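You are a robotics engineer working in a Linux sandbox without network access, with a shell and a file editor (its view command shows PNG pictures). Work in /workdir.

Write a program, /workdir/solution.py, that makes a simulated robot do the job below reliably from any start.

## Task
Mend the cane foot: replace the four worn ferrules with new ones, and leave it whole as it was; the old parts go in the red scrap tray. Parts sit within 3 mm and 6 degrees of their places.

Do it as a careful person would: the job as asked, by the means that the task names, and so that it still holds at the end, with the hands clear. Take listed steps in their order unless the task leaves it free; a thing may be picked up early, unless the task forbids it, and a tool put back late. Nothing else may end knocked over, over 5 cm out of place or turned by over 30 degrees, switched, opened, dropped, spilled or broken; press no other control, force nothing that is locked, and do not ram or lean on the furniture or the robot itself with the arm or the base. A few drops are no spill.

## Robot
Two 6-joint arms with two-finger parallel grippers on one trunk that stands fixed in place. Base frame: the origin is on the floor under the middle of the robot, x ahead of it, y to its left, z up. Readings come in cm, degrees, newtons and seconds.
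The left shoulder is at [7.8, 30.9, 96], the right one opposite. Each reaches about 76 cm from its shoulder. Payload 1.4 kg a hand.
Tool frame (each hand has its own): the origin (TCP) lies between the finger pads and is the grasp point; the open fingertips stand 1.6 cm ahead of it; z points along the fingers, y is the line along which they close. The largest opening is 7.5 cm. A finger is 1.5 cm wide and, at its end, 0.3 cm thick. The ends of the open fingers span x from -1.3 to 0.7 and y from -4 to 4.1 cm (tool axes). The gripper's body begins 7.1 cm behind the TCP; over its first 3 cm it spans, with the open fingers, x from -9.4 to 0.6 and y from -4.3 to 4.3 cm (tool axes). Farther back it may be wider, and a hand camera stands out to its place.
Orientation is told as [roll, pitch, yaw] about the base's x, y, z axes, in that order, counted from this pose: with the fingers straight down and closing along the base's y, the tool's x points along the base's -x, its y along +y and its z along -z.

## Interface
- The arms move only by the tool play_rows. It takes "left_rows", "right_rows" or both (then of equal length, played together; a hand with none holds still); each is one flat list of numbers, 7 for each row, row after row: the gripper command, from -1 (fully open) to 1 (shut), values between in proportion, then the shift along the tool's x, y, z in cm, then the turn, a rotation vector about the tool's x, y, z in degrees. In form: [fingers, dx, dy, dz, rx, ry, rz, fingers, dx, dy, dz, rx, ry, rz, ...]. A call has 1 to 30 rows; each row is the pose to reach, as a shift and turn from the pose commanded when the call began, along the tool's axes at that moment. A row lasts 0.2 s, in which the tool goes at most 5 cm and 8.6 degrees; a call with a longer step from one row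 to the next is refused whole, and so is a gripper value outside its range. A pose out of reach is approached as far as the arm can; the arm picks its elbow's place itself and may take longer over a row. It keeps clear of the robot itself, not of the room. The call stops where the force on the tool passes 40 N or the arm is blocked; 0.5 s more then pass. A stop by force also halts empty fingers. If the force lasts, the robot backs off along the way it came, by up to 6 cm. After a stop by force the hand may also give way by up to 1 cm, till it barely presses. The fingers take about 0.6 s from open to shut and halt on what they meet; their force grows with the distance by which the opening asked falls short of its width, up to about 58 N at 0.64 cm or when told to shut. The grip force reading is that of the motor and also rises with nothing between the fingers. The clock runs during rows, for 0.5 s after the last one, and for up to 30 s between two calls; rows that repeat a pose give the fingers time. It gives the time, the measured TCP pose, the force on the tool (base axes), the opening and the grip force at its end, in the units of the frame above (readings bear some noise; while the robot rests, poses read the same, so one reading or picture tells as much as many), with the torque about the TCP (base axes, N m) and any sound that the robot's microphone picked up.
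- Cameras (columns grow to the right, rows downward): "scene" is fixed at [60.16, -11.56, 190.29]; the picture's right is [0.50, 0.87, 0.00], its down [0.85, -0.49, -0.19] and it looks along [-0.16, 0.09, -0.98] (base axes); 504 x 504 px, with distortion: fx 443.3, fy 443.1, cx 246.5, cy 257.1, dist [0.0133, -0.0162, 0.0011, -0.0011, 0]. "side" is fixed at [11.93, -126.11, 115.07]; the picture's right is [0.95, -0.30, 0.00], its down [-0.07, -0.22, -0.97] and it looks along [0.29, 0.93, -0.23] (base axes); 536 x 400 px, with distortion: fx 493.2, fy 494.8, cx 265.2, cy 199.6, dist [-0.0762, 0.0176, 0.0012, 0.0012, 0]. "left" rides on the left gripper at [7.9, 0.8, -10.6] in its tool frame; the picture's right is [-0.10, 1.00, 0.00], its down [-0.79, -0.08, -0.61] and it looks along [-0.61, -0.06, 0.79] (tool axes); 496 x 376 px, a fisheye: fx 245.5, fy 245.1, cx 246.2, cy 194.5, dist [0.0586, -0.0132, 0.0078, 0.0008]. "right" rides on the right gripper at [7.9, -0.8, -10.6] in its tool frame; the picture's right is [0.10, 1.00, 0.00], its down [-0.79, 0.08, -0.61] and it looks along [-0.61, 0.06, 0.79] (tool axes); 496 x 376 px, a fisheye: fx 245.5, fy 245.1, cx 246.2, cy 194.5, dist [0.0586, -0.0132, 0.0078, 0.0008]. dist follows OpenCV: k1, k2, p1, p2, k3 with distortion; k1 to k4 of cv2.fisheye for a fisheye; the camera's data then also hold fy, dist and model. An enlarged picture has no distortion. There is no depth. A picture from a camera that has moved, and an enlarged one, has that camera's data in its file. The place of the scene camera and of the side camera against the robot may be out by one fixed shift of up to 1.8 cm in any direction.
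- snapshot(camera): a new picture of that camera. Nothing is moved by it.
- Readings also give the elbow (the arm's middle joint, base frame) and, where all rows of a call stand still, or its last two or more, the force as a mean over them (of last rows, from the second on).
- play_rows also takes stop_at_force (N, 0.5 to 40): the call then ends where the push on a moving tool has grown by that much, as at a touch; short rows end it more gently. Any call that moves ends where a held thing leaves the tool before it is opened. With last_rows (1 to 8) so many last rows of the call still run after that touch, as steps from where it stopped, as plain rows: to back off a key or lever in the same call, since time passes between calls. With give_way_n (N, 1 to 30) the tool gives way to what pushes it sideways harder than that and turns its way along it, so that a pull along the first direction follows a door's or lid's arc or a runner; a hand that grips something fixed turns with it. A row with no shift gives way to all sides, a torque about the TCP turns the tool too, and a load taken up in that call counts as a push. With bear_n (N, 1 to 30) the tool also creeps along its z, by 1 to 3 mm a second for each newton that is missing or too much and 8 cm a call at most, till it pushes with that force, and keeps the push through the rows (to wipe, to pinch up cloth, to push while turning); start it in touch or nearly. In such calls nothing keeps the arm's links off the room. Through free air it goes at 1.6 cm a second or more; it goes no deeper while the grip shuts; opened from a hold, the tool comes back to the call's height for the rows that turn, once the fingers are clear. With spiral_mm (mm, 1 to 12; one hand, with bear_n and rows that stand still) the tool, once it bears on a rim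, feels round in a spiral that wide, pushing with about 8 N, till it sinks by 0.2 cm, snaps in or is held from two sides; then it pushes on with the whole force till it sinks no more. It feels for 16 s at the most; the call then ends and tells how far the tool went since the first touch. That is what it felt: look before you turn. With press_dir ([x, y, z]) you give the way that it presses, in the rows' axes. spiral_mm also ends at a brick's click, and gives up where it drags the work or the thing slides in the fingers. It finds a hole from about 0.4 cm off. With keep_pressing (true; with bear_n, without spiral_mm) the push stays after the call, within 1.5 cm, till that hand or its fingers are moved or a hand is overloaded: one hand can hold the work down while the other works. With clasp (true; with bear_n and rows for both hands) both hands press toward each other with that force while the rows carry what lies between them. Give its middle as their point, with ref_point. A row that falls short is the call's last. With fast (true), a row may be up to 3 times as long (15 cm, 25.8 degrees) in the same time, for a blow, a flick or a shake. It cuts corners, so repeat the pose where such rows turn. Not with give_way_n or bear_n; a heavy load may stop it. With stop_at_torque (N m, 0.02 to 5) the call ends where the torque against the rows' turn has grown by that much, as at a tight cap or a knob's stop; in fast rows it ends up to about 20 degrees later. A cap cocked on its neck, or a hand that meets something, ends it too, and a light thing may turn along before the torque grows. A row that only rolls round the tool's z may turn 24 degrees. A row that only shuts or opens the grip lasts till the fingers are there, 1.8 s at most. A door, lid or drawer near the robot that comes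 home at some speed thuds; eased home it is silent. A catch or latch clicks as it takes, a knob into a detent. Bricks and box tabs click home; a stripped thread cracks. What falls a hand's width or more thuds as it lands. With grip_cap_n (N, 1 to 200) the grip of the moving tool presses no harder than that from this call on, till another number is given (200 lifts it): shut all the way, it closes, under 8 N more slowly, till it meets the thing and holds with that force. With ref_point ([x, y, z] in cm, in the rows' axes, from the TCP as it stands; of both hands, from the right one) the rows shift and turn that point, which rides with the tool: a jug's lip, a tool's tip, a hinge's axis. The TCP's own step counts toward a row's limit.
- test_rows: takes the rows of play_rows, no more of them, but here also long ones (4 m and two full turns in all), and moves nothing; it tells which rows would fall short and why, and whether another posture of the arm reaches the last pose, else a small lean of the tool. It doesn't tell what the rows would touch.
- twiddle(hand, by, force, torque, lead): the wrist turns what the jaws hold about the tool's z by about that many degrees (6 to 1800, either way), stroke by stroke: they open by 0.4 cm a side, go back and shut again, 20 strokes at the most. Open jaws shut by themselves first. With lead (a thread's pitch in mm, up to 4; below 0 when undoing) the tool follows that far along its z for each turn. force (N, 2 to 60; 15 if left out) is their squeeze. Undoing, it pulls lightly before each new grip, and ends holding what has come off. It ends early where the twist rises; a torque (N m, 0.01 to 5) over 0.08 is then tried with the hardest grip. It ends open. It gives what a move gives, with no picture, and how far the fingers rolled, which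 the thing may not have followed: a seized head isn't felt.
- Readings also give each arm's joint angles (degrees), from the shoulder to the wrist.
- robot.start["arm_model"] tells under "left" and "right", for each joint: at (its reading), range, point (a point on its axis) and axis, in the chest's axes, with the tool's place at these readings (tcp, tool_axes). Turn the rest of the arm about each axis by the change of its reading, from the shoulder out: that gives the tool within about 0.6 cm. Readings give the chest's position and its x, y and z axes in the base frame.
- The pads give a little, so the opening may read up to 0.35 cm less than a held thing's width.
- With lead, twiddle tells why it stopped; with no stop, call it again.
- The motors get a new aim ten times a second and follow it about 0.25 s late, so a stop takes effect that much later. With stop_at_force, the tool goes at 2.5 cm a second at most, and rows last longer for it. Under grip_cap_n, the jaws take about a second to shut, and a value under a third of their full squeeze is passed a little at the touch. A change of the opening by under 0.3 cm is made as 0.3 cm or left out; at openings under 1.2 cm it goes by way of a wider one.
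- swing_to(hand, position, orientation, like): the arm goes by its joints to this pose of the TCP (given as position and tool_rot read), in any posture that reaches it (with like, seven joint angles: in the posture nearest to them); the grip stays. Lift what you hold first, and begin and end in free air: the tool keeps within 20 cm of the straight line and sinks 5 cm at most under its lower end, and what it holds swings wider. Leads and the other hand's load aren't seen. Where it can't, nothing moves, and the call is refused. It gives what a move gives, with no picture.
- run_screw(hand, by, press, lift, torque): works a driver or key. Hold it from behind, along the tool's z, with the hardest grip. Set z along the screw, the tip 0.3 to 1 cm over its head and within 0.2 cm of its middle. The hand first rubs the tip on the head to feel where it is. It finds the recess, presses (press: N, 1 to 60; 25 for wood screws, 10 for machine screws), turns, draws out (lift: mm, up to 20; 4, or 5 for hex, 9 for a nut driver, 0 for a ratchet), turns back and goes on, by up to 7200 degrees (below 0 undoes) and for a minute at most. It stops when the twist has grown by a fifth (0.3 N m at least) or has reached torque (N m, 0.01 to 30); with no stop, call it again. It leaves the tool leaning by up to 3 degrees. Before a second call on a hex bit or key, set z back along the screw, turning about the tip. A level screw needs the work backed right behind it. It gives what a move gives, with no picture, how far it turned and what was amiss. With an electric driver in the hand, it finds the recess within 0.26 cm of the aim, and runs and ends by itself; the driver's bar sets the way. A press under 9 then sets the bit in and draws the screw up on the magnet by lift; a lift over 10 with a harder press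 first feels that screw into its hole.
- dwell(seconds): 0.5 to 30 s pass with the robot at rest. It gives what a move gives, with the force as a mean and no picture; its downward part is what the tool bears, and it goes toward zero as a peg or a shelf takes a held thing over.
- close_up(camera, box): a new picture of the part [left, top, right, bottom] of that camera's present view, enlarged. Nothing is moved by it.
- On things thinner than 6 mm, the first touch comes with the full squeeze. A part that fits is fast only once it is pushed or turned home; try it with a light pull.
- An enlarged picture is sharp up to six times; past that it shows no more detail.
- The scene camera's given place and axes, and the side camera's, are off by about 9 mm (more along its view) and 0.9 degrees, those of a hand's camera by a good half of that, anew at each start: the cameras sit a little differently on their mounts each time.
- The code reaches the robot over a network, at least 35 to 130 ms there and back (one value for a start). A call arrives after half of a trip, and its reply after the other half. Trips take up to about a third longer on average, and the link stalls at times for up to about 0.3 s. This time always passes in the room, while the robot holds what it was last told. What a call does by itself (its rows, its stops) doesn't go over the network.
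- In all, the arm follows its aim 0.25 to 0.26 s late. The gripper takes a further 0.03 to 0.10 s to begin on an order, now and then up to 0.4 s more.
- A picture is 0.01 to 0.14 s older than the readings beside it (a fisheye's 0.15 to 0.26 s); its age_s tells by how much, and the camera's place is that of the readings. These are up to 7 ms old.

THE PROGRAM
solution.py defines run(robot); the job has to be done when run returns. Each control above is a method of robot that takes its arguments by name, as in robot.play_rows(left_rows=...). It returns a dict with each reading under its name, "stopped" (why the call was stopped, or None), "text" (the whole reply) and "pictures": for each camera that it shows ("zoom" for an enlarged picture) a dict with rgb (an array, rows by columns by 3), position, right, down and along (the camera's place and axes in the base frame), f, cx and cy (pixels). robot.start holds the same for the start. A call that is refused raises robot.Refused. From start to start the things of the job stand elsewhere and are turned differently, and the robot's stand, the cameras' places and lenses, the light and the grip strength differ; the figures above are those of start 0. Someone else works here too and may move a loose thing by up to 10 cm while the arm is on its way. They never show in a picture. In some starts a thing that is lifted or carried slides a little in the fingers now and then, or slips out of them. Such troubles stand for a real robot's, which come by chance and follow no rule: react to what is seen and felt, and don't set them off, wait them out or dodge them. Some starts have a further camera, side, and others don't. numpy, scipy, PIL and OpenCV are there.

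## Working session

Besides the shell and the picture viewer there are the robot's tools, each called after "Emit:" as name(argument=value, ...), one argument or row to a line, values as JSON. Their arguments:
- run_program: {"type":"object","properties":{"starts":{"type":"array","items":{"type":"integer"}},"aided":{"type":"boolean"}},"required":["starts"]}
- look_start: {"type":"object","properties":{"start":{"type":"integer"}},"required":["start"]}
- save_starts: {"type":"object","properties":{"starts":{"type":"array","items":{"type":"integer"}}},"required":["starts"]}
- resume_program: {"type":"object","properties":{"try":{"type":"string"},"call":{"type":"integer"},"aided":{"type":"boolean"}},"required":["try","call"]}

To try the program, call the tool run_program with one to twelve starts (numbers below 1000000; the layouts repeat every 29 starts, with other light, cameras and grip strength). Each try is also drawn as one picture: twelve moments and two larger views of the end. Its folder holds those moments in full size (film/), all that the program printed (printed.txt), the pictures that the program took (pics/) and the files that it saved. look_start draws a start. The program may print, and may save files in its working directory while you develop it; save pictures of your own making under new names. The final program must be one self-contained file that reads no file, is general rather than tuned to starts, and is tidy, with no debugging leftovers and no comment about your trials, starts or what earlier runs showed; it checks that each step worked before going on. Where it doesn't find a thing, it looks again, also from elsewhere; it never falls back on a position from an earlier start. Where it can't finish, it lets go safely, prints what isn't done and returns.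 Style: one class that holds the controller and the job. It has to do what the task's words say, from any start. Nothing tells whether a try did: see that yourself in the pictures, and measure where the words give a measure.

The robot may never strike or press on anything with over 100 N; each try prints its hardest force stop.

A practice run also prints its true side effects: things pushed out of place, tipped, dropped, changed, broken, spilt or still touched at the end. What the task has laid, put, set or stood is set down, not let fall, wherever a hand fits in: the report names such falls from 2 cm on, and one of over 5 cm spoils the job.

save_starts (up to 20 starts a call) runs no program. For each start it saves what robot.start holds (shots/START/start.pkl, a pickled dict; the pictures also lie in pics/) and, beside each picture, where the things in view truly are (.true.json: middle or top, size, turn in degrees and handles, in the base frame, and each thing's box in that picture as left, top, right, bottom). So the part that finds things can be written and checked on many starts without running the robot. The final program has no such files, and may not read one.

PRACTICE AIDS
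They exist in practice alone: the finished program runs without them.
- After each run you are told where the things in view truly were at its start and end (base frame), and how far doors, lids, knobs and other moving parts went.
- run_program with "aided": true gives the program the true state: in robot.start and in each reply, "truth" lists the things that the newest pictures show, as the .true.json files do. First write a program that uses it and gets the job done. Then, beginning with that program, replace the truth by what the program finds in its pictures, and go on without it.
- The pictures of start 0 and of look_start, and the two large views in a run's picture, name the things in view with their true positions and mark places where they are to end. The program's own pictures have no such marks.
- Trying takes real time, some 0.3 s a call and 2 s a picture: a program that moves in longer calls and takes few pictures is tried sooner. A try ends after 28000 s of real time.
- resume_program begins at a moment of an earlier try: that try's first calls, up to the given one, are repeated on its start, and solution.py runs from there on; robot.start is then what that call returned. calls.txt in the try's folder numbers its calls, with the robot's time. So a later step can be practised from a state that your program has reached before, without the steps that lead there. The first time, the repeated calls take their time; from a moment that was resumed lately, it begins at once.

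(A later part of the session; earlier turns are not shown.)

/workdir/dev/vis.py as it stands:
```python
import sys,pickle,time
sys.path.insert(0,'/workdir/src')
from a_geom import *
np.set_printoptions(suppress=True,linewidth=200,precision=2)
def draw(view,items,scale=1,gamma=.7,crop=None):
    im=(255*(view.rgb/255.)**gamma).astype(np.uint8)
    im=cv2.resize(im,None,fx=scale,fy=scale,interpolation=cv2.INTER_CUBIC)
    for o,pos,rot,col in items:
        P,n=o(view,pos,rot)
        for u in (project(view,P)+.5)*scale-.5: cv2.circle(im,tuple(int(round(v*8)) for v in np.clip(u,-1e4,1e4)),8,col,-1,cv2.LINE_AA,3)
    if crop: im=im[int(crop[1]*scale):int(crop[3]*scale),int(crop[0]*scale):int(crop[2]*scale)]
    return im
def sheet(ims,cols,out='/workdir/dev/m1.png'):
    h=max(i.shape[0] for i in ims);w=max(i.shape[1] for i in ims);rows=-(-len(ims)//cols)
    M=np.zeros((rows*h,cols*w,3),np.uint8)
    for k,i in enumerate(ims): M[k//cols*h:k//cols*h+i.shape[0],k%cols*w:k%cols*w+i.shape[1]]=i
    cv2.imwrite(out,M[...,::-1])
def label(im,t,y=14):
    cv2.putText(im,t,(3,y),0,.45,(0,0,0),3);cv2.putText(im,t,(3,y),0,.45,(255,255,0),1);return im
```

Emit:
run_program(
  starts=[0,1,4,9,12,16],
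  aided=true,
)

```text
start 0: the program ran to its end; ended at 272 s after 206 calls; force stops 0; side effects: none; picture: runs/010_start0/film.png
truly, at the start (base frame, cm): new ferrule middle [47.9, 19.8, 75.4], turned 174.0 degrees; new ferrule middle [51.4, 45.6, 75.4], turned 38.0 degrees; new ferrule middle [41.2, 43.3, 75.4], turned 124.0 degrees; new ferrule middle [60.8, -2.0, 75.4], turned -102.0 degrees; worn ferrule middle [42.5, -14.5, 84.4], turned -90.0 degrees; worn ferrule middle [54.5, -14.5, 84.4], turned -90.0 degrees; worn ferrule middle [42.5, -31.5, 84.4], turned -90.0 degrees; worn ferrule middle [54.5, -31.5, 84.4], turned -90.0 degrees; red scrap tray top [53.0, -44.5, 74.4], turned -90.0 degrees; peg board middle [48.9, 34.3, 75.3], turned -91.0 degrees; scrap tray middle [53.0, -44.5, 75.7], turned -90.0 degrees
truly, at the end (base frame, cm): new ferrule middle [47.9, 19.8, 75.4], turned 174.0 degrees; new ferrule middle [51.4, 45.6, 75.4], turned 38.0 degrees; new ferrule middle [41.2, 43.3, 75.4], turned 124.0 degrees; new ferrule middle [60.8, -2.0, 75.4], turned -102.0 degrees; worn ferrule middle [52.2, -42.6, 76.4], turned -99.0 degrees; worn ferrule middle [59.4, -42.6, 76.4], turned -90.0 degrees; worn ferrule middle [46.3, -42.5, 76.4], turned -90.0 degrees; worn ferrule middle [55.8, -46.3, 76.4], turned -90.0 degrees; red scrap tray top [53.0, -44.5, 74.4], turned -90.0 degrees; peg board middle [48.9, 34.3, 75.3], turned -91.0 degrees; scrap tray middle [53.0, -44.5, 75.7], turned -90.0 degrees
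7] axis [-0. -0.  1.]
      loose#193 0.94 at [ 46.39 -42.4   75.2 ] d [-0.61  0.26 -0.1 ] axis [-0.   -0.01  1.  ]
   loose [([52.3, 46.7, 75.3], 'new'), ([48.6, 20.5, 75.3], 'new'), ([41.9, 44.5, 75.3], 'new'), ([61.4, -1.7, 75.3], 'new'), ([52.3, -42.5, 75.8], 'worn'), ([56.0, -46.2, 75.8], 'worn'), ([59.6, -42.5, 75.8], 'worn'), ([46.5, -42.2, 75.8], 'worn')] tray [ 53.09 -44.31  73.81] board [49.33 34.67 73.81]
pull_off #193 t249 [ 42.74 -31.37  84.21]
    194 t258 r at [ 42.36 -31.38  90.67] t 12 az -0 miss [ 0.05 -0.01 -0.05] F [-7.3, -1.1, -1.9] w 7.49
      fit#195 ferrule 0.36 at [ 42.76 -28.95  83.87] d [ 0.02  2.42 -0.34] axis [-0.06  0.09  0.99]
Trouble: a worn ferrule is not to be seen on its leg
recover #195 t258
survey #195 t258
    196 t261 r at [ 20.9  -45.3  102.23] t 18 az -45 miss [-0.4   0.01 -0.35] F [3.0, -1.2, 3.3] w 7.49
      tray#197 namespace(pos=array([ 53.13, -44.23,  73.81]), yaw=np.float64(3.107039113743707), share=0.851024208566108)
      leg worn
      leg worn
      leg bare
      leg bare
      loose#199 0.94 at [52.3  46.79 75.16] d [ 0.3  -0.21 -0.15] axis [-0.78  0.62  0.12]
      loose#200 0.94 at [48.56 20.44 75.37] d [-0.1  -0.56  0.06] axis [0.36 0.92 0.12]
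      loose#201 0.94 at [42.01 44.12 75.95] d [ 0.01 -0.21  0.64] axis [-0.26 -0.95  0.14]
      loose#202 0.91 at [61.41 -1.71 75.17] d [ 0.07 -0.04 -0.13] axis [-0.6   0.78  0.17]
      loose#203 0.93 at [ 52.32 -42.59  75.33] d [-0.35  0.07  0.02] axis [-0.   -0.01  1.  ]
      loose#203 0.88 at [ 55.96 -46.32  75.21] d [-0.04  0.01 -0.1 ] axis [-0. -0.  1.]
      loose#203 0.88 at [ 59.56 -42.67  75.21] d [-0.44 -0.   -0.1 ] axis [-0. -0.  1.]
   loose [([52.3, 46.7, 75.3], 'new'), ([48.6, 20.5, 75.3], 'new'), ([41.9, 44.5, 75.3], 'new'), ([61.4, -1.7, 75.3], 'new'), ([52.3, -42.5, 75.8], 'worn'), ([56.0, -46.1, 75.8], 'worn'), ([59.6, -42.5, 75.8], 'worn'), ([46.5, -42.2, 75.8], 'worn')] tray [ 53.13 -44.23  73.81] board [49.33 34.67 73.81]
pull_off #203 t261 [ 42.74 -31.37  84.21]
    204 t269 r at [ 42.44 -31.28  90.44] t 12 az 0 miss [ 0.13  0.09 -0.28] F [-6.8, -0.8, -1.0] w 7.49
      fit#205 ferrule 0.37 at [ 42.88 -28.98  83.82] d [ 0.14  2.39 -0.38] axis [-0.07  0.08  0.99]
Trouble: a worn ferrule is not to be seen on its leg
recover #205 t269
    206 t272 r at [ 21.24 -45.08 102.51] t 18 az -45 miss [-0.06  0.23 -0.07] F [3.1, -1.5, 2.9] w 7.49
Not done: 4 new ferrules are not fitted, 0 worn ones not scrapped.
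END calls 206 t 272 cpu 99 wall 941

start 1: the program ran to its end; ended at 514 s after 287 calls; force stops 0; side effects: quad tip is still touched; picture: runs/010_start1/film.png
truly, at the start (base frame, cm): new ferrule middle [42.3, 17.0, 75.4], turned -179.0 degrees; new ferrule middle [44.5, 47.8, 76.1], turned 104.0 degrees; new ferrule middle [51.6, 19.8, 75.4], turned -137.0 degrees; new ferrule middle [53.4, 54.0, 75.4], turned 108.0 degrees; worn ferrule middle [42.5, -4.5, 84.4], turned -90.0 degrees; worn ferrule middle [54.5, -4.5, 84.4], turned -90.0 degrees; worn ferrule middle [42.5, -21.5, 84.4], turned -90.0 degrees; worn ferrule middle [54.5, -21.5, 84.4], turned -90.0 degrees; red scrap tray top [58.4, -27.1, 74.4], turned -76.0 degrees; scrap tray middle [58.4, -27.1, 75.7], turned -76.0 degrees; peg board middle [52.4, 42.8, 75.3], turned -71.0 degrees
truly, at the end (base frame, cm): new ferrule middle [49.1, -46.2, 75.4], turned -170.0 degrees; new ferrule middle [44.5, 47.8, 76.1], turned 104.0 degrees; new ferrule middle [20.2, -44.2, 100.2], turned 89.0 degrees; new ferrule middle [53.4, 54.0, 75.4], turned 108.0 degrees; worn ferrule middle [58.6, -28.3, 76.4], turned -98.0 degrees; worn ferrule middle [53.9, -23.3, 76.4], turned -60.0 degrees; worn ferrule middle [53.3, -29.6, 76.4], turned -90.0 degrees; worn ferrule middle [63.6, -26.4, 76.4], turned -98.0 degrees; red scrap tray top [58.6, -27.0, 74.4], turned -77.0 degrees; peg board middle [52.4, 42.8, 75.3], turned -71.0 degrees
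ray [ 59.42 -25.73  74.07] board [51.67 42.67 74.07]
lay_down #272 t490 [ 43.04 -20.54  84.47]
Trouble: no way to lay a ferrule down
recover #272 t490
survey #273 t498
      tray#274 namespace(pos=array([ 59.27, -25.78,  74.07]), yaw=np.float64(0.2542689929936278), share=0.8391866913123844)
      leg bare
      leg bare
      leg bare
      leg bare
      loose#276 0.95 at [44.22 48.65 75.33] d [-0.12 -0.02 -0.24] axis [-0.19  0.89 -0.41]
      loose#277 0.93 at [53.04 54.67 75.14] d [-0.63  0.   -0.42] axis [0.89 0.44 0.12]
      loose#278 0.95 at [ 49.91 -45.52  75.28] d [ 0.24 -0.19 -0.29] axis [-0.78  0.62  0.12]
      loose#279 0.91 at [ 64.26 -25.7   75.38] d [-0.41 -0.03 -0.19] axis [-0.    0.02  1.  ]
      loose#279 0.90 at [ 59.2 -27.6  75.4] d [-0.46  0.07 -0.17] axis [-0.01  0.03  1.  ]
   loose [([44.3, 48.4, 76.3], 'new'), ([53.0, 54.5, 75.5], 'new'), ([49.9, -45.4, 75.5], 'new'), ([64.2, -25.4, 76.1], 'worn'), ([59.1, -27.3, 76.1], 'worn'), ([53.7, -28.8, 76.1], 'worn'), ([53.7, -23.1, 76.7], 'worn')] tray [ 59.27 -25.78  74.07] board [52.   42.67 74.07]
lay_down #279 t498 [ 43.04 -20.54  84.47]
Trouble: no way to lay a ferrule down
recover #279 t498
survey #280 t506
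      tray#281 namespace(pos=array([ 59.32, -25.76,  74.07]), yaw=np.float64(0.24820403752857567), share=0.8441558441558441)
      leg bare
      leg bare
      leg bare
      leg bare
      loose#283 0.95 at [44.22 48.63 75.36] d [-0.12 -0.03 -0.21] axis [-0.19  0.89 -0.41]
      loose#284 0.95 at [ 49.91 -45.54  75.25] d [ 0.24 -0.2  -0.32] axis [-0.78  0.62  0.12]
      loose#285 0.93 at [53.04 54.68 75.11] d [-0.63  0.01 -0.46] axis [0.89 0.44 0.12]
      loose#286 0.90 at [ 64.26 -25.7   75.39] d [-0.41 -0.03 -0.18] axis [-0.    0.02  1.  ]
      loose#286 0.90 at [ 59.2  -27.6   75.39] d [-0.47  0.07 -0.17] axis [-0.    0.03  1.  ]
      loose#286 0.93 at [ 53.88 -29.04  75.49] d [-0.45 -0.04 -0.08] axis [-0.    0.03  1.  ]
   loose [([44.3, 48.4, 76.3], 'new'), ([49.9, -45.4, 75.5], 'new'), ([53.0, 54.5, 75.5], 'new'), ([64.2, -25.4, 76.1], 'worn'), ([59.1, -27.3, 76.1], 'worn'), ([53.9, -28.8, 76.1], 'worn'), ([53.8, -23.1, 76.7], 'worn')] tray [ 59.32 -25.76  74.07] board [51.67 42.67 74.07]
lay_down #286 t506 [ 43.04 -20.54  84.47]
Trouble: no way to lay a ferrule down
recover #286 t506
lay_down #287 t514 [ 43.04 -20.54  84.47]
Trouble: no way to lay a ferrule down
Not done: 4 new ferrules are not fitted, 0 worn ones not scrapped.
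END calls 287 t 514 cpu 135 wall 1916

start 4: the program ran to its end; ended at 231 s after 178 calls; force stops 0; side effects: none; picture: runs/010_start4/film.png
truly, at the start (base frame, cm): new ferrule middle [8.9, 57.0, 76.0], turned 89.0 degrees; new ferrule middle [23.6, 62.5, 75.4], turned -174.0 degrees; new ferrule middle [22.0, 45.8, 75.4], turned -53.0 degrees; new ferrule middle [28.9, 29.8, 75.4], turned -102.0 degrees; worn ferrule middle [40.3, 19.8, 84.4], turned -45.0 degrees; worn ferrule middle [48.8, 28.3, 84.4], turned -45.0 degrees; worn ferrule middle [52.3, 7.8, 84.4], turned -45.0 degrees; worn ferrule middle [60.8, 16.3, 84.4], turned -45.0 degrees; red scrap tray top [56.1, 31.7, 74.4], turned -115.0 degrees; peg board middle [15.0, 52.3, 75.3], turned -41.0 degrees; scrap tray middle [56.1, 31.7, 75.7], turned -115.0 degrees; cane leaflet middle [66.1, 53.9, 87.3], turned -46.0 degrees
truly, at the end (base frame, cm): new ferrule middle [8.9, 57.0, 76.0], turned 89.0 degrees; new ferrule middle [23.6, 62.5, 75.4], turned -174.0 degrees; new ferrule middle [22.0, 45.8, 75.4], turned -53.0 degrees; new ferrule middle [28.9, 29.8, 75.4], turned -102.0 degrees; worn ferrule middle [57.6, 33.4, 76.4], turned -45.0 degrees; worn ferrule middle [52.3, 35.5, 76.4], turned -30.0 degrees; worn ferrule middle [61.9, 29.3, 76.4], turned -52.0 degrees; worn ferrule middle [53.1, 27.8, 76.7], turned -45.0 degrees; red scrap tray top [56.0, 31.8, 74.4], turned -115.0 degrees
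47  0.41 -0.34] axis [ 0.02 -0.04 -1.  ]
    160 t223 l at [ 30.63  14.77 106.06] t 9 az -42 miss [ -2.95 -38.39   6.27] F [6.0, -1.7, 4.0] w 4.16
      loose#162 0.93 at [54.52 37.2  75.06] d [ 0.19 -0.47 -0.23] axis [0.91 0.4  0.12]
      loose#162 0.52 at [46.52 24.62 75.55] d [0.52 0.62 0.26] axis [0.82 0.56 0.15]
      loose#163 0.88 at [66.25 30.48 74.5 ] d [-0.75 -0.19 -0.79] axis [-0.78  0.05  0.62]
      loose#163 0.41 at [77.01 34.94 74.88] d [-0.66  0.28 -0.41] axis [ 0.01 -0.04 -1.  ]
   loose [([57.7, 33.7, 75.8], 'worn'), ([62.0, 29.6, 75.8], 'worn'), ([52.4, 35.9, 75.8], 'worn'), ([53.3, 28.2, 76.1], 'worn'), ([23.7, 62.6, 75.3], 'new'), ([64.7, 30.2, 76.0], 'worn'), ([54.4, 37.1, 75.3], 'worn')] tray [55.89 31.81 73.79] board [49.33  7.67 73.79]
fetch #163 t223 [23.65 62.62 75.32] [40.51 20.08 84.19]
plan_pick #163 t223 [23.65 62.62 75.32] [40.51 20.08 84.19]
   -> left hold [0.79 0.   1.69] [-0.71 -0.   -0.71] cpu 2.7
    164 t229 l at [ 27.47  12.74 106.88] t 11 az -49 miss [  3.24 -48.37  25.64] F [2.6, -2.2, 4.8] w 7.47
      loose#165 0.00 at [23.65 62.62 75.32] d [0. 0. 0.] axis [0.99 0.   0.14]
Trouble: a ferrule is not where it was seen
recover #165 t229
survey #165 t229
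Trouble: row 10 steps farther than a row can; nothing moved
recover #165 t229
survey #165 t229
Trouble: row 10 steps farther than a row can; nothing moved
recover #165 t229
survey #165 t229
Trouble: row 10 steps farther than a row can; nothing moved
recover #165 t229
survey #165 t229
Trouble: row 10 steps farther than a row can; nothing moved
recover #165 t229
survey #165 t229
Trouble: row 10 steps farther than a row can; nothing moved
recover #165 t229
survey #165 t229
Trouble: row 10 steps farther than a row can; nothing moved
recover #165 t229
survey #165 t229
Trouble: row 10 steps farther than a row can; nothing moved
recover #165 t229
survey #165 t229
Trouble: row 10 steps farther than a row can; nothing moved
recover #165 t229
survey #165 t229
Trouble: row 10 steps farther than a row can; nothing moved
recover #165 t229
survey #165 t229
Trouble: row 10 steps farther than a row can; nothing moved
recover #165 t229
survey #165 t229
Trouble: row 10 steps farther than a row can; nothing moved
recover #165 t229
survey #165 t229
Trouble: row 10 steps farther than a row can; nothing moved
recover #165 t229
Trouble: row 10 steps farther than a row can; nothing moved
Not done: 4 new ferrules are not fitted, 0 worn ones not scrapped.
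END calls 165 t 229 cpu 56 wall 777

start 9: the program ran to its end; ended at 622 s after 347 calls; force stops 0; side effects: quad tip is still touched; picture: runs/010_start9/film.png
truly, at the start (base frame, cm): new ferrule middle [58.5, 32.3, 76.6], turned -92.0 degrees; new ferrule middle [47.3, 19.7, 75.4], turned 76.0 degrees; new ferrule middle [52.1, 22.3, 75.4], turned 177.0 degrees; new ferrule middle [53.7, 6.3, 75.4], turned 174.0 degrees; worn ferrule middle [42.5, -14.5, 84.4], turned -90.0 degrees; worn ferrule middle [54.5, -14.5, 84.4], turned -90.0 degrees; worn ferrule middle [42.5, -31.5, 84.4], turned -90.0 degrees; worn ferrule middle [54.5, -31.5, 84.4], turned -90.0 degrees; red scrap tray top [60.3, -38.1, 74.4], turned 65.0 degrees; scrap tray middle [60.3, -38.1, 75.7], turned 65.0 degrees
truly, at the end (base frame, cm): new ferrule middle [58.5, 32.3, 76.6], turned -92.0 degrees; new ferrule middle [47.3, 19.7, 75.4], turned 76.0 degrees; new ferrule middle [52.1, 22.3, 75.4], turned 177.0 degrees; new ferrule middle [47.8, -47.4, 79.1], turned -39.0 degrees; worn ferrule middle [56.1, -39.8, 76.4], turned -82.0 degrees; worn ferrule middle [63.0, -33.5, 76.4], turned -104.0 degrees; worn ferrule middle [62.7, -39.7, 76.4], turned -90.0 degrees; worn ferrule middle [67.7, -37.6, 76.4], turned -89.0 degrees; red scrap tray top [60.6, -37.7, 74.4], turned 66.0 degrees; scrap tray middle [60.6, -37.7, 75.7], turned 66.0 degrees
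y #341 t612
    342 t614 r at [ 21.25 -45.36 102.53] t 18 az -45 miss [-0.06 -0.03 -0.03] F [0.2, 1.7, -4.0] w 2.92
      tray#343 namespace(pos=array([ 61.08, -37.15,  74.1 ]), yaw=np.float64(2.735913117915336), share=0.7974452554744526)
      leg bare
      leg bare
      leg bare
      leg bare
      loose#345 0.90 at [47.46 19.6  75.29] d [ 0.13 -0.07 -0.3 ] axis [-0.88 -0.46  0.15]
      loose#345 0.93 at [52.25 22.23 75.1 ] d [-0.08 -0.43 -0.49] axis [0.29 0.95 0.13]
      loose#346 0.95 at [58.84 32.43 75.34] d [-0.16 -0.24 -0.26] axis [0.02 0.98 0.17]
   loose [([47.4, 19.6, 75.6], 'new'), ([52.1, 22.2, 75.5], 'new'), ([58.4, 32.2, 76.8], 'new'), ([62.8, -40.1, 76.8], 'worn'), ([56.9, -39.7, 76.6], 'worn'), ([67.8, -38.0, 76.8], 'worn'), ([63.6, -33.9, 76.6], 'worn')] tray [ 61.08 -37.15  74.1 ] board [62.   33.67 74.1 ]
lay_down #346 t614 [ 43.13 -31.62  84.5 ]
    347 t622 r at [ 46.48 -48.72  80.05] t -3 az -119 miss [ 0.16 -0.04 -0.27] F [-7.4, 3.5, 1.1] w 2.92
Traceback (most recent call last):
  File "solution.py", line 1587, in run
    Logged(robot).run()
    ~~~~~~~~~~~~~~~~~^^
  File "solution.py", line 1498, in run
    busy = self.attempt(self.step)
  File "solution.py", line 1489, in attempt
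    return action()
  File "solution.py", line 1442, in step
    self.deliver(holder, leg)
    ~~~~~~~~~~~~^^^^^^^^^^^^^
  File "solution.py", line 1463, in deliver
    self.lay_down(arm, leg)
    ~~~~~~~~~~~~~^^^^^^^^^^
  File "solution.py", line 1575, in method
    r = getattr(CaneMender, name)(self, *a, **k)
  File "solution.py", line 1313, in lay_down
    self.set_down(arm, pos[0, best], rot[0, best])
    ~~~~~~~~~~~~~^^^^^^^^^^^^^^^^^^^^^^^^^^^^^^^^^
  File "solution.py", line 1204, in set_down
    self.move(arm, pos - 0.2 * UP, rot, pace=0.5, touch=True)
    ~~~~~~~~~^^^^^^^^^^^^^^^^^^^^^^^^^^^^^^^^^^^^^^^^^^^^^^^^
  File "solution.py", line 871, in move
    return self.follow(arm, [inverse(arm, here + parts * (pos - here), rots)[0]], **how)
           ~~~~~~~~~~~^^^^^^^^^^^^^^^^^^^^^^^^^^^^^^^^^^^^^^^^^^^^^^^^^^^^^^^^^^^^^^^^^^
  File "solution.py", line 1567, in follow
    ok = super().follow(arm, stretches, pace, touch)
  File "solution.py", line 857, in follow
    through = self.send(arm, np.array(aims[1:] + aims[-1:]))
  File "solution.py", line 1558, in send
    if _t() > 620: raise TimeoutError("development cap")
                   ^^^^^^^^^^^^^^^^^^^^^^^^^^^^^^^^^^^^^
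TimeoutError: development cap

END calls 347 t 622 cpu 127 wall 2225

start 12: the program ran to its end; ended at 620 s after 350 calls; force stops 0; side effects: quad tip is still touched; picture: runs/010_start12/film.png
truly, at the start (base frame, cm): new ferrule middle [47.0, 4.4, 75.4], turned -73.0 degrees; new ferrule middle [63.8, 3.3, 75.4], turned -136.0 degrees; new ferrule middle [46.1, 23.8, 76.0], turned -128.0 degrees; new ferrule middle [44.4, 44.6, 75.4], turned 148.0 degrees; worn ferrule middle [42.5, -14.5, 84.4], turned -90.0 degrees; worn ferrule middle [54.5, -14.5, 84.4], turned -90.0 degrees; worn ferrule middle [42.5, -31.5, 84.4], turned -90.0 degrees; worn ferrule middle [54.5, -31.5, 84.4], turned -90.0 degrees; red scrap tray top [57.9, -40.0, 74.4], turned -114.0 degrees; peg board middle [53.5, 29.1, 75.3], turned -59.0 degrees
truly, at the end (base frame, cm): new ferrule middle [46.3, -51.4, 80.1], turned 107.0 degrees; new ferrule middle [63.8, 3.3, 75.4], turned -136.0 degrees; new ferrule middle [46.1, 23.8, 76.0], turned -128.0 degrees; new ferrule middle [44.4, 44.6, 75.4], turned 148.0 degrees; worn ferrule middle [61.7, -43.9, 76.4], turned -113.0 degrees; worn ferrule middle [62.4, -37.9, 76.4], turned -57.0 degrees; worn ferrule middle [56.9, -41.9, 76.4], turned -90.0 degrees; worn ferrule middle [51.9, -39.5, 76.4], turned -104.0 degrees; red scrap tray top [57.9, -40.0, 74.4], turned -114.0 degrees; scrap tray middle [57.9, -40.0, 75.7], turned -114.0 degrees
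4.14]
    342 t602 r at [ 45.46 -52.77  80.62] t 4 az -117 miss [-0.13 -0.25  0.29] F [-6.9, 3.9, 0.7] w 2.92
    343 t604 r at [ 45.62 -52.57  77.24] t 3 az -118 miss [ 0.03 -0.05  0.11] F [-3.0, -0.2, 2.4] w 2.92 touch
    345 t607 r at [ 45.68 -52.41  82.91] t 3 az -118 miss [ 0.05  0.14 -0.32] F [-0.1, -1.1, -3.0] w 4.22
fetch #345 t607 [ 46.33 -51.67  75.21] [ 42.59 -31.79  84.14]
plan_pick #345 t607 [ 46.33 -51.67  75.21] [ 42.59 -31.79  84.14]
   -> right hold [1.07 0.   1.29] [-0.91 -0.   -0.42] cpu 5.3
    346 t614 r at [ 45.75 -53.15  81.42] t -16 az -120 miss [ 0.12 -0.27  0.29] F [-7.4, 8.0, 1.4] w 7.5
      loose#347 0.84 at [ 46.3  -51.28  74.99] d [-0.03  0.39 -0.22] axis [-0.5  -0.85  0.14]
    348 t616 r at [ 45.63 -52.55  76.13] t -17 az -120 miss [ 0.03 -0.07  0.22] F [-0.1, -1.4, 3.0] w 4.8
    350 t620 r at [ 45.34 -52.14  80.57] t -17 az -121 miss [-0.16  0.22 -0.2 ] F [-1.4, -0.7, -2.3] w 2.95
put_on #350 t620 [ 42.59 -31.79  84.14]
Traceback (most recent call last):
  File "solution.py", line 1587, in run
    Logged(robot).run()
    ~~~~~~~~~~~~~~~~~^^
  File "solution.py", line 1498, in run
    busy = self.attempt(self.step)
  File "solution.py", line 1489, in attempt
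    return action()
  File "solution.py", line 1442, in step
    self.deliver(holder, leg)
    ~~~~~~~~~~~~^^^^^^^^^^^^^
  File "solution.py", line 1461, in deliver
    self.put_on(leg, pos, rot)
    ~~~~~~~~~~~^^^^^^^^^^^^^^^
  File "solution.py", line 1575, in method
    r = getattr(CaneMender, name)(self, *a, **k)
  File "solution.py", line 1345, in put_on
    self.hover(arm, pos + leg.seat - leg.pos, rot, SOCKET_DEPTH + 3.3, [leg])
    ~~~~~~~~~~^^^^^^^^^^^^^^^^^^^^^^^^^^^^^^^^^^^^^^^^^^^^^^^^^^^^^^^^^^^^^^^
  File "solution.py", line 901, in hover
    self.travel(arm, inverse(arm, pos + height * UP, rot)[0], without)
    ~~~~~~~~~~~^^^^^^^^^^^^^^^^^^^^^^^^^^^^^^^^^^^^^^^^^^^^^^^^^^^^^^^
  File "solution.py", line 894, in travel
    self.follow(arm, [stretch[1:] for stretch in stretches])
    ~~~~~~~~~~~^^^^^^^^^^^^^^^^^^^^^^^^^^^^^^^^^^^^^^^^^^^^^
  File "solution.py", line 1567, in follow
    ok = super().follow(arm, stretches, pace, touch)
  File "solution.py", line 857, in follow
    through = self.send(arm, np.array(aims[1:] + aims[-1:]))
  File "solution.py", line 1558, in send
    if _t() > 620: raise TimeoutError("development cap")
                   ^^^^^^^^^^^^^^^^^^^^^^^^^^^^^^^^^^^^^
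TimeoutError: development cap

END calls 350 t 620 cpu 135 wall 2218

start 16: the program ran to its end; ended at 626 s after 396 calls; force stops 0; side effects: quad tip on the floor; picture: runs/010_start16/film.png
truly, at the start (base frame, cm): new ferrule middle [51.2, 14.6, 75.4], turned 64.0 degrees; new ferrule middle [41.2, 18.4, 75.4], turned -106.0 degrees; new ferrule middle [54.5, 17.8, 75.4], turned 130.0 degrees; new ferrule middle [48.6, 31.1, 76.6], turned 115.0 degrees; worn ferrule middle [42.5, -9.5, 84.4], turned -90.0 degrees; worn ferrule middle [54.5, -9.5, 84.4], turned -90.0 degrees; worn ferrule middle [42.5, -26.5, 84.4], turned -90.0 degrees; worn ferrule middle [54.5, -26.5, 84.4], turned -90.0 degrees; red scrap tray top [61.0, -33.1, 74.4], turned -79.0 degrees; peg board middle [54.5, 31.4, 75.3], turned -73.0 degrees
truly, at the end (base frame, cm): new ferrule middle [42.5, -9.5, 84.4], turned -168.0 degrees; new ferrule middle [6.2, -90.2, 1.4], turned 22.0 degrees; new ferrule middle [42.5, -26.5, 84.4], turned 12.0 degrees; new ferrule middle [54.5, -26.5, 84.4], turned -158.0 degrees; worn ferrule middle [60.7, -34.3, 76.4], turned -91.0 degrees; worn ferrule middle [64.4, -29.5, 75.8], turned -85.0 degrees; worn ferrule middle [54.6, -35.5, 76.4], turned -83.0 degrees; worn ferrule middle [68.2, -32.7, 76.4], turned -95.0 degrees; red scrap tray top [61.0, -33.1, 74.4], turned -79.0 degrees; peg board middle [54.5, 31.4, 75.3], turned -73.0 degrees
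41 at [75.58 -8.92 75.68] d [0.58 0.75 0.07] axis [ 0.08 -0.99  0.14]
      loose#385 0.54 at [ 36.7  -38.31  75.12] d [-0.3   1.69 -0.48] axis [-0.21  0.97  0.14]
    386 t618 l at [ 22.4   16.   102.08] t 17 az -41 miss [-0.19 -0.09 -0.48] F [-1.8, 2.6, -3.6] w 7.5
    387 t621 r at [ 22.17 -16.07 102.06] t 16 az 40 miss [-0.42  0.01 -0.5 ] F [3.1, -1.0, 3.0] w 4.16
      loose#389 0.47 at [35.97 56.32 76.02] d [-0.03  0.99  0.41] axis [0.27 0.95 0.15]
      loose#390 0.40 at [ 75.7  -20.45  75.7 ] d [0.36 0.22 0.1 ] axis [0.05 0.99 0.14]
      loose#391 0.47 at [36.15 56.85 75.38] d [-0.52 -0.82 -0.23] axis [-0.44 -0.88  0.14]
      loose#392 0.43 at [36.7  40.46 75.36] d [-0.3  -1.21 -0.25] axis [-0.33 -0.93  0.14]
      loose#393 0.43 at [37.48 60.5  75.65] d [-0.19  0.17  0.04] axis [-0.45 -0.88  0.13]
      loose#394 0.41 at [75.26 14.54 75.69] d [ 0.59 -1.46  0.09] axis [ 0.04 -0.99  0.11]
      loose#395 0.64 at [ 36.69 -38.25  75.06] d [-0.31  1.42 -0.55] axis [-0.19  0.97  0.16]
      loose#396 0.40 at [75.54 -8.99 75.74] d [0.54 0.68 0.14] axis [ 0.08 -0.99  0.14]
Traceback (most recent call last):
  File "solution.py", line 1587, in run
    Logged(robot).run()
    ~~~~~~~~~~~~~~~~~^^
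  File "solution.py", line 1498, in run
    busy = self.attempt(self.step)
  File "solution.py", line 1489, in attempt
    return action()
  File "solution.py", line 1437, in step
    self.survey()
    ~~~~~~~~~~~^^
  File "solution.py", line 1575, in method
    r = getattr(CaneMender, name)(self, *a, **k)
  File "solution.py", line 1030, in survey
    for k, view in enumerate(chain(self.scene_views(), self.hand_views())):
                   ~~~~~~~~~^^^^^^^^^^^^^^^^^^^^^^^^^^^^^^^^^^^^^^^^^^^^^^
  File "solution.py", line 959, in scene_views
    self.park(arm, wanted)
    ~~~~~~~~~^^^^^^^^^^^^^
  File "solution.py", line 914, in park
    self.travel(arm, goal)
    ~~~~~~~~~~~^^^^^^^^^^^
  File "solution.py", line 894, in travel
    self.follow(arm, [stretch[1:] for stretch in stretches])
    ~~~~~~~~~~~^^^^^^^^^^^^^^^^^^^^^^^^^^^^^^^^^^^^^^^^^^^^^
  File "solution.py", line 1567, in follow
    ok = super().follow(arm, stretches, pace, touch)
  File "solution.py", line 857, in follow
    through = self.send(arm, np.array(aims[1:] + aims[-1:]))
  File "solution.py", line 1558, in send
    if _t() > 620: raise TimeoutError("development cap")
                   ^^^^^^^^^^^^^^^^^^^^^^^^^^^^^^^^^^^^^
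TimeoutError: development cap

END calls 396 t 621 cpu 151 wall 1864
```

```bash
cd /workdir; for s in 16 1 9 12; do echo "== $s"; grep -E "^(fetch|Trouble|lay_down|put_on|press_home|survey|      HEARD|      STOP)" runs/010_start$s/printed.txt | cut -c1-90 | awk '{printf "%s | ", $0} END {print ""}' | sed 's/\[[^]]*\]//g; s/  */ /g' | cut -c1-2200; done
```

```text
== 16
 HEARD 13 None | HEARD 25 None | HEARD 37 None | HEARD 49 None | survey #55 t90 | fetch #62 t93 | lay_down #70 t116 | fetch #74 t124 | put_on #82 t146 | press_home #96 t168 | HEARD 103 None | fetch #106 t182 | Trouble: a ferrule is not where it was seen | survey #110 t192 | fetch #117 t196 | lay_down #122 t212 | STOP 123 stopped in row 6 (left hand): the held thing left the tool; the commanded p | Trouble: the left arm was stopped: stopped in row 6 (left hand): the held thing left the t | survey #126 t220 | fetch #133 t224 | put_on #139 t245 | press_home #155 t269 | HEARD 161 None | fetch #164 t282 | lay_down #171 t299 | fetch #175 t306 | put_on #183 t328 | STOP 198 stopped in row 4 (right hand): the held thing left the tool; the commanded | Trouble: a ferrule has slipped out of the right hand | HEARD 199 None | survey #201 t360 | fetch #240 t401 | lay_down #247 t421 | fetch #251 t430 | put_on #258 t449 | press_home #272 t471 | HEARD 280 None | fetch #283 t489 | Trouble: a ferrule is not where it was seen | survey #287 t500 | fetch #359 t577 | survey #372 t600 | 
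== 1
 HEARD 14 None | HEARD 25 None | HEARD 36 None | HEARD 47 None | survey #53 t91 | fetch #60 t95 | lay_down #65 t115 | fetch #69 t124 | put_on #77 t146 | Trouble: the bare leg is not to be seen | survey #84 t161 | lay_down #91 t165 | fetch #95 t179 | put_on #100 t191 | Trouble: a ferrule has swung round in the fingers | survey #103 t199 | lay_down #110 t203 | fetch #114 t217 | put_on #119 t229 | Trouble: the bare leg is not to be seen | survey #127 t244 | lay_down #134 t247 | fetch #138 t261 | put_on #143 t273 | Trouble: a ferrule has swung round in the fingers | survey #163 t305 | lay_down #170 t309 | fetch #174 t322 | Trouble: a ferrule is not where it was seen | survey #177 t330 | fetch #185 t333 | lay_down #190 t352 | fetch #194 t360 | put_on #201 t381 | Trouble: the bare leg is not to be seen | survey #208 t395 | lay_down #215 t400 | fetch #219 t415 | put_on #225 t428 | Trouble: the ferrule in the hand is not to be seen | survey #230 t444 | lay_down #237 t448 | Trouble: no way to lay a ferrule down | survey #238 t457 | lay_down #244 t457 | Trouble: no way to lay a ferrule down | survey #245 t465 | lay_down #251 t465 | Trouble: no way to lay a ferrule down | survey #252 t474 | lay_down #258 t474 | Trouble: no way to lay a ferrule down | survey #259 t482 | lay_down #265 t482 | Trouble: no way to lay a ferrule down | survey #266 t490 | lay_down #272 t490 | Trouble: no way to lay a ferrule down | survey #273 t498 | lay_down #279 t498 | Trouble: no way to lay a ferrule down | survey #280 t506 | lay_down #286 t506 | Trouble: no way to lay a ferrule down | lay_down #287 t514 | Trouble: no way to lay a ferrule down | 
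== 9
 HEARD 14 None | HEARD 25 None | HEARD 38 None | HEARD 50 None | survey #56 t90 | fetch #62 t94 | lay_down #67 t111 | fetch #71 t118 | put_on #77 t138 | Trouble: a ferrule has swung round in the fingers | survey #107 t178 | lay_down #112 t182 | fetch #116 t193 | put_on #122 t207 | Trouble: a ferrule has swung round in the fingers | survey #144 t237 | lay_down #149 t241 | fetch #153 t253 | put_on #158 t265 | Trouble: the bare leg is not to be seen | survey #166 t282 | lay_down #171 t285 | fetch #175 t297 | put_on #180 t309 | Trouble: a ferrule has swung round in the fingers | survey #188 t326 | lay_down #193 t329 | fetch #197 t341 | put_on #202 t353 | Trouble: a ferrule has swung round in the fingers | survey #219 t376 | lay_down #224 t380 | fetch #228 t392 | put_on #233 t405 | Trouble: a ferrule has swung round in the fingers | survey #245 t426 | lay_down #250 t429 | fetch #254 t441 | put_on #259 t454 | Trouble: the bare leg is not to be seen | survey #278 t481 | lay_down #283 t484 | fetch #287 t495 | put_on #293 t508 | Trouble: the bare leg is not to be seen | survey #302 t527 | lay_down #307 t530 | fetch #311 t541 | lay_down #318 t561 | survey #322 t571 | fetch #328 t575 | put_on #333 t595 | Trouble: a ferrule has swung round in the fingers | survey #341 t612 | lay_down #346 t614 | 
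== 12
 HEARD 14 None | HEARD 26 None | HEARD 37 None | HEARD 49 None | survey #55 t92 | fetch #64 t95 | lay_down #70 t118 | fetch #74 t130 | put_on #79 t148 | Trouble: a ferrule has swung round in the fingers | survey #89 t170 | lay_down #97 t173 | fetch #101 t187 | put_on #106 t200 | Trouble: a ferrule has swung round in the fingers | survey #125 t233 | lay_down #134 t236 | fetch #138 t250 | put_on #144 t264 | Trouble: a ferrule has swung round in the fingers | survey #161 t293 | lay_down #170 t296 | fetch #174 t311 | put_on #180 t325 | Trouble: a ferrule has swung round in the fingers | survey #204 t359 | lay_down #212 t362 | fetch #216 t377 | put_on #222 t391 | Trouble: a ferrule has swung round in the fingers | survey #238 t420 | lay_down #247 t423 | fetch #251 t438 | put_on #256 t452 | Trouble: a ferrule has swung round in the fingers | survey #268 t475 | lay_down #277 t478 | fetch #281 t493 | put_on #287 t508 | Trouble: the bare leg is not to be seen | survey #295 t525 | lay_down #303 t528 | fetch #307 t542 | put_on #312 t556 | Trouble: a ferrule has swung round in the fingers | survey #332 t589 | lay_down #341 t592 | fetch #345 t607 | put_on #350 t620 | 
```

```bash
cd /workdir && awk '/^put_on/{c++} c==1' runs/010_start12/printed.txt | head -50 | cut -c1-150; cat dev/lg.py
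```

```text
put_on #79 t148 [ 42.59 -31.79  84.14]
    80 t152 r at [ 41.51 -31.5   91.93] t 65 az -23 miss [-0.19 -0.08  0.15] F [5.5, 0.1, 0.0] w 2.95
      fit#81 ferrule 0.71 at [ 42.14 -31.63  90.45] d [ 0.01  0.21 -0.12] axis [-0.07  0.02  1.  ]
      fit#81 ferrule 0.81 at [ 42.74 -31.86  90.58] d [ 0.17  0.16 -0.07] axis [-0.43  0.16  0.89]
      fit#81 rod 0.82 at [ 42.94 -32.05  84.69] d [ 0.57 -0.35 -0.28] axis [0.05 0.04 1.  ]
    82 t157 r at [ 42.62 -31.87  89.02] t 36 az -23 miss [ 0.07  0.08 -0.11] F [0.0, 0.9, 3.9] w 2.95
      fit#83 ferrule 0.86 at [ 43.14 -31.97  86.8 ] d [ 0.09 -0.03 -0.33] axis [ 0.43 -0.16  0.89]
      fit#83 rod 0.88 at [ 42.77 -32.01  84.75] d [-0.17  0.04  0.06] axis [0.06 0.04 1.  ]
    84 t162 r at [ 41.35 -31.6   88.68] t 61 az -23 miss [-0.19 -0.15 -0.4 ] F [-1.1, 0.5, 3.0] w 2.95
      fit#85 ferrule 0.81 at [ 42.29 -31.97  87.03] d [-0.35  0.14  0.1 ] axis [ 0.31 -0.05  0.95]
      fit#85 rod 0.87 at [ 42.83 -32.    84.66] d [ 0.06  0.01 -0.1 ] axis [0.06 0.04 1.  ]
    86 t166 r at [ 41.51 -31.42  88.39] t 76 az -23 miss [-0.05  0.03 -0.17] F [-0.2, 1.5, 4.6] w 2.95
      fit#87 ferrule 0.84 at [ 42.63 -31.82  87.15] d [-0.22  0.08  0.01] axis [ 0.24 -0.03  0.97]
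      fit#87 rod 0.82 at [ 42.83 -31.9   84.69] d [-0.    0.1   0.04] axis [-0.04  0.06  1.  ]
Trouble: a ferrule has swung round in the fingers
recover #87 t166
    89 t170 r at [ 41.65 -31.54  93.12] t 78 az -23 miss [ 0.15 -0.1   0.74] F [-1.3, -0.6, -2.8] w 2.95 touch
survey #89 t170
    90 t173 r at [ 21.52 -45.27 102.94] t 19 az -45 miss [0.2  0.06 0.39] F [0.6, 1.4, -5.3] w 2.95
      tray#91 namespace(pos=array([ 57.74, -40.04,  73.74]), yaw=np.float64(2.7197158552347616), share=0.8579439252336448)
      leg bare
      leg bare
      leg bare
      leg bare
      loose#93 0.96 at [44.94 44.94 75.17] d [-0.73 -1.39 -0.08] axis [0.5  0.86 0.13]
      loose#94 0.93 at [64.26  3.18 74.89] d [ 0.26 -0.15 -0.36] axis [-0.04  0.99  0.14]
      loose#95 0.95 at [46.57 24.05 75.31] d [-0.09 -0.28  0.06] axis [ 0.    0.02 -1.  ]
      loose#96 0.91 at [ 62.78 -38.22  74.98] d [-0.55  0.11 -0.27] axis [-0.02 -0.01  1.  ]
      loose#97 0.93 at [ 62.01 -44.2   75.11] d [ 0.34 -0.2  -0.13] axis [-0.02 -0.01  1.  ]
      loose#97 0.94 at [ 57.19 -42.13  75.11] d [ 0.53 -0.13 -0.14] axis [-0.01 -0.01  1.  ]
   loose [([44.9, 44.9, 75.2], 'new'), ([64.1, 3.1, 75.2], 'new'), ([46.5, 23.8, 75.8], 'new'), ([62.5, -38.2, 75.8], 'worn'), ([61.8, -44.1, 75.8], '
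lay_down #97 t173 [ 42.59 -31.79  84.14]
    98 t182 r at [ 45.94 -52.51  80.  ] t 8 az -120 miss [ 0.21 -0.22  0.12] F [-7.3, 4.3, -0.2] w 2.95
    99 t184 r at [ 45.73 -52.48  76.79] t 9 az -120 miss [ 0.   -0.19  0.11] F [-1.6, 0.5, 2.6] w 2.95 touch
    101 t187 r at [ 45.46 -52.32  82.12] t 9 az -121 miss [-0.22  0.14 -0.59] F [-1.3, -0.6, -4.3] w 4.15
fetch #101 t187 [ 46.33 -51.67  75.21] [ 42.59 -31.79  84.14]
plan_pick #101 t187 [ 46.33 -51.67  75.21] [ 42.59 -31.79  84.14]
   -> right hold [1.07 0.   1.29] [-0.91 -0.   -0.42] cpu 4.9
    102 t194 r at [ 45.5  -53.14  81.6 ] t -16 az -120 miss [-0.13 -0.26  0.47] F [-6.3, 8.1, 0.3] w 7.45
      loose#103 0.84 at [ 46.22 -50.82  74.9 ] d [-0.12  0.84 -0.31] axis [-0.47 -0.87  0.13]
    104 t196 r at [ 45.48 -52.16  75.84] t -18 az -118 miss [-0.08 -0.1   0.03] F [-1.3, 0.9, 2.9] w 4.75
    106 t200 r at [ 45.62 -52.16  80.61] t -18 az -118 miss [ 0.01  0.06 -0.22] F [0.3, -1.5, -3.1] w 2.92
import sys,pickle,glob
sys.path.insert(0,'/workdir/src');sys.path.insert(0,'/workdir/dev')
from e_job import *
import e_job
from vis import draw,sheet,label
def load(run):
    L=pickle.load(open(f'/workdir/runs/{run}/log.pkl','rb'))
    V={};files=sorted((f for f in glob.glob(f'/workdir/runs/{run}/pics/*.png') if '/000_' not in f),key=lambda f:int(f.split('/')[-1].split('_')[0]))
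    for e in L:
        if e[0]=='view':
            d=dict(e[2]);d['rgb']=cv2.imread(files[len(V)])[...,::-1].copy();d['hidden']=cv2.imdecode(d['hidden'],0).astype(np.float32);d['slopes']={}
            V[e[1]]=Record(**d,joints=e[3],truth=e[4])
    F=[Record(n=e[1],kind=e[2],args=e[3],**e[4]) for e in L if e[0]=='fit']
    P=[e for e in L if e[0]=='play']
    return V,F,P
def outline_of(f): return FERRULE_OUTLINE if f.kind=='ferrule' else ROD_OUTLINE
def show(V,F,ns,size=320,gamma=.7,plain=False):
    ims=[]
    for n in ns:
        v=V[n];fs=[f for f in F if f.n==n]
        im=draw(v,[] if plain else [(outline_of(f),f.pos,f.rot,(0,255,0) if f.kind=='ferrule' else (0,255,255)) for f in fs],size/v.rgb.shape[1],gamma)
        ims.append(label(im,f'{n} '+' '.join(f'{f.score:.2f}' for f in fs)))
    return ims
if __name__=='__main__':
    ims=[];size=int(sys.argv[2])
    for a in sys.argv[3:]:
        if '_' in a: V,F,P=load(a)
        else: ims+=show(V,F,[abs(int(a))],size,plain=a[0]=='-')
    sheet(ims,int(sys.argv[1]))
```

```bash
cd /workdir && python dev/lg.py 4 370 010_start12 81 83 85 87 -81 -83 -85 -87 && echo ok; sed -n '/^fetch #74/,/^put_on/p' runs/010_start12/printed.txt | cut -c1-150
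```

```text
ok
fetch #74 t130 [ 46.33 -51.67  75.21] [ 42.59 -31.79  84.14]
plan_pick #74 t130 [ 46.33 -51.67  75.21] [ 42.59 -31.79  84.14]
   -> right hold [1.07 0.   1.29] [-0.91 -0.   -0.42] cpu 4.9
    75 t141 r at [ 45.81 -52.87  81.17] t -17 az -120 miss [0.18 0.01 0.04] F [-5.9, 7.1, 1.6] w 7.5
      loose#76 0.83 at [ 45.56 -52.14  74.82] d [-0.77 -0.47 -0.39] axis [-0.54 -0.83  0.15]
    77 t143 r at [ 44.9  -53.26  75.77] t -16 az -123 miss [0.1  0.05 0.01] F [0.7, 0.5, 3.8] w 4.8
    79 t148 r at [ 44.51 -52.93  80.32] t -16 az -123 miss [-0.31  0.26 -0.27] F [-0.4, 0.7, -4.4] w 2.95
put_on #79 t148 [ 42.59 -31.79  84.14]
```

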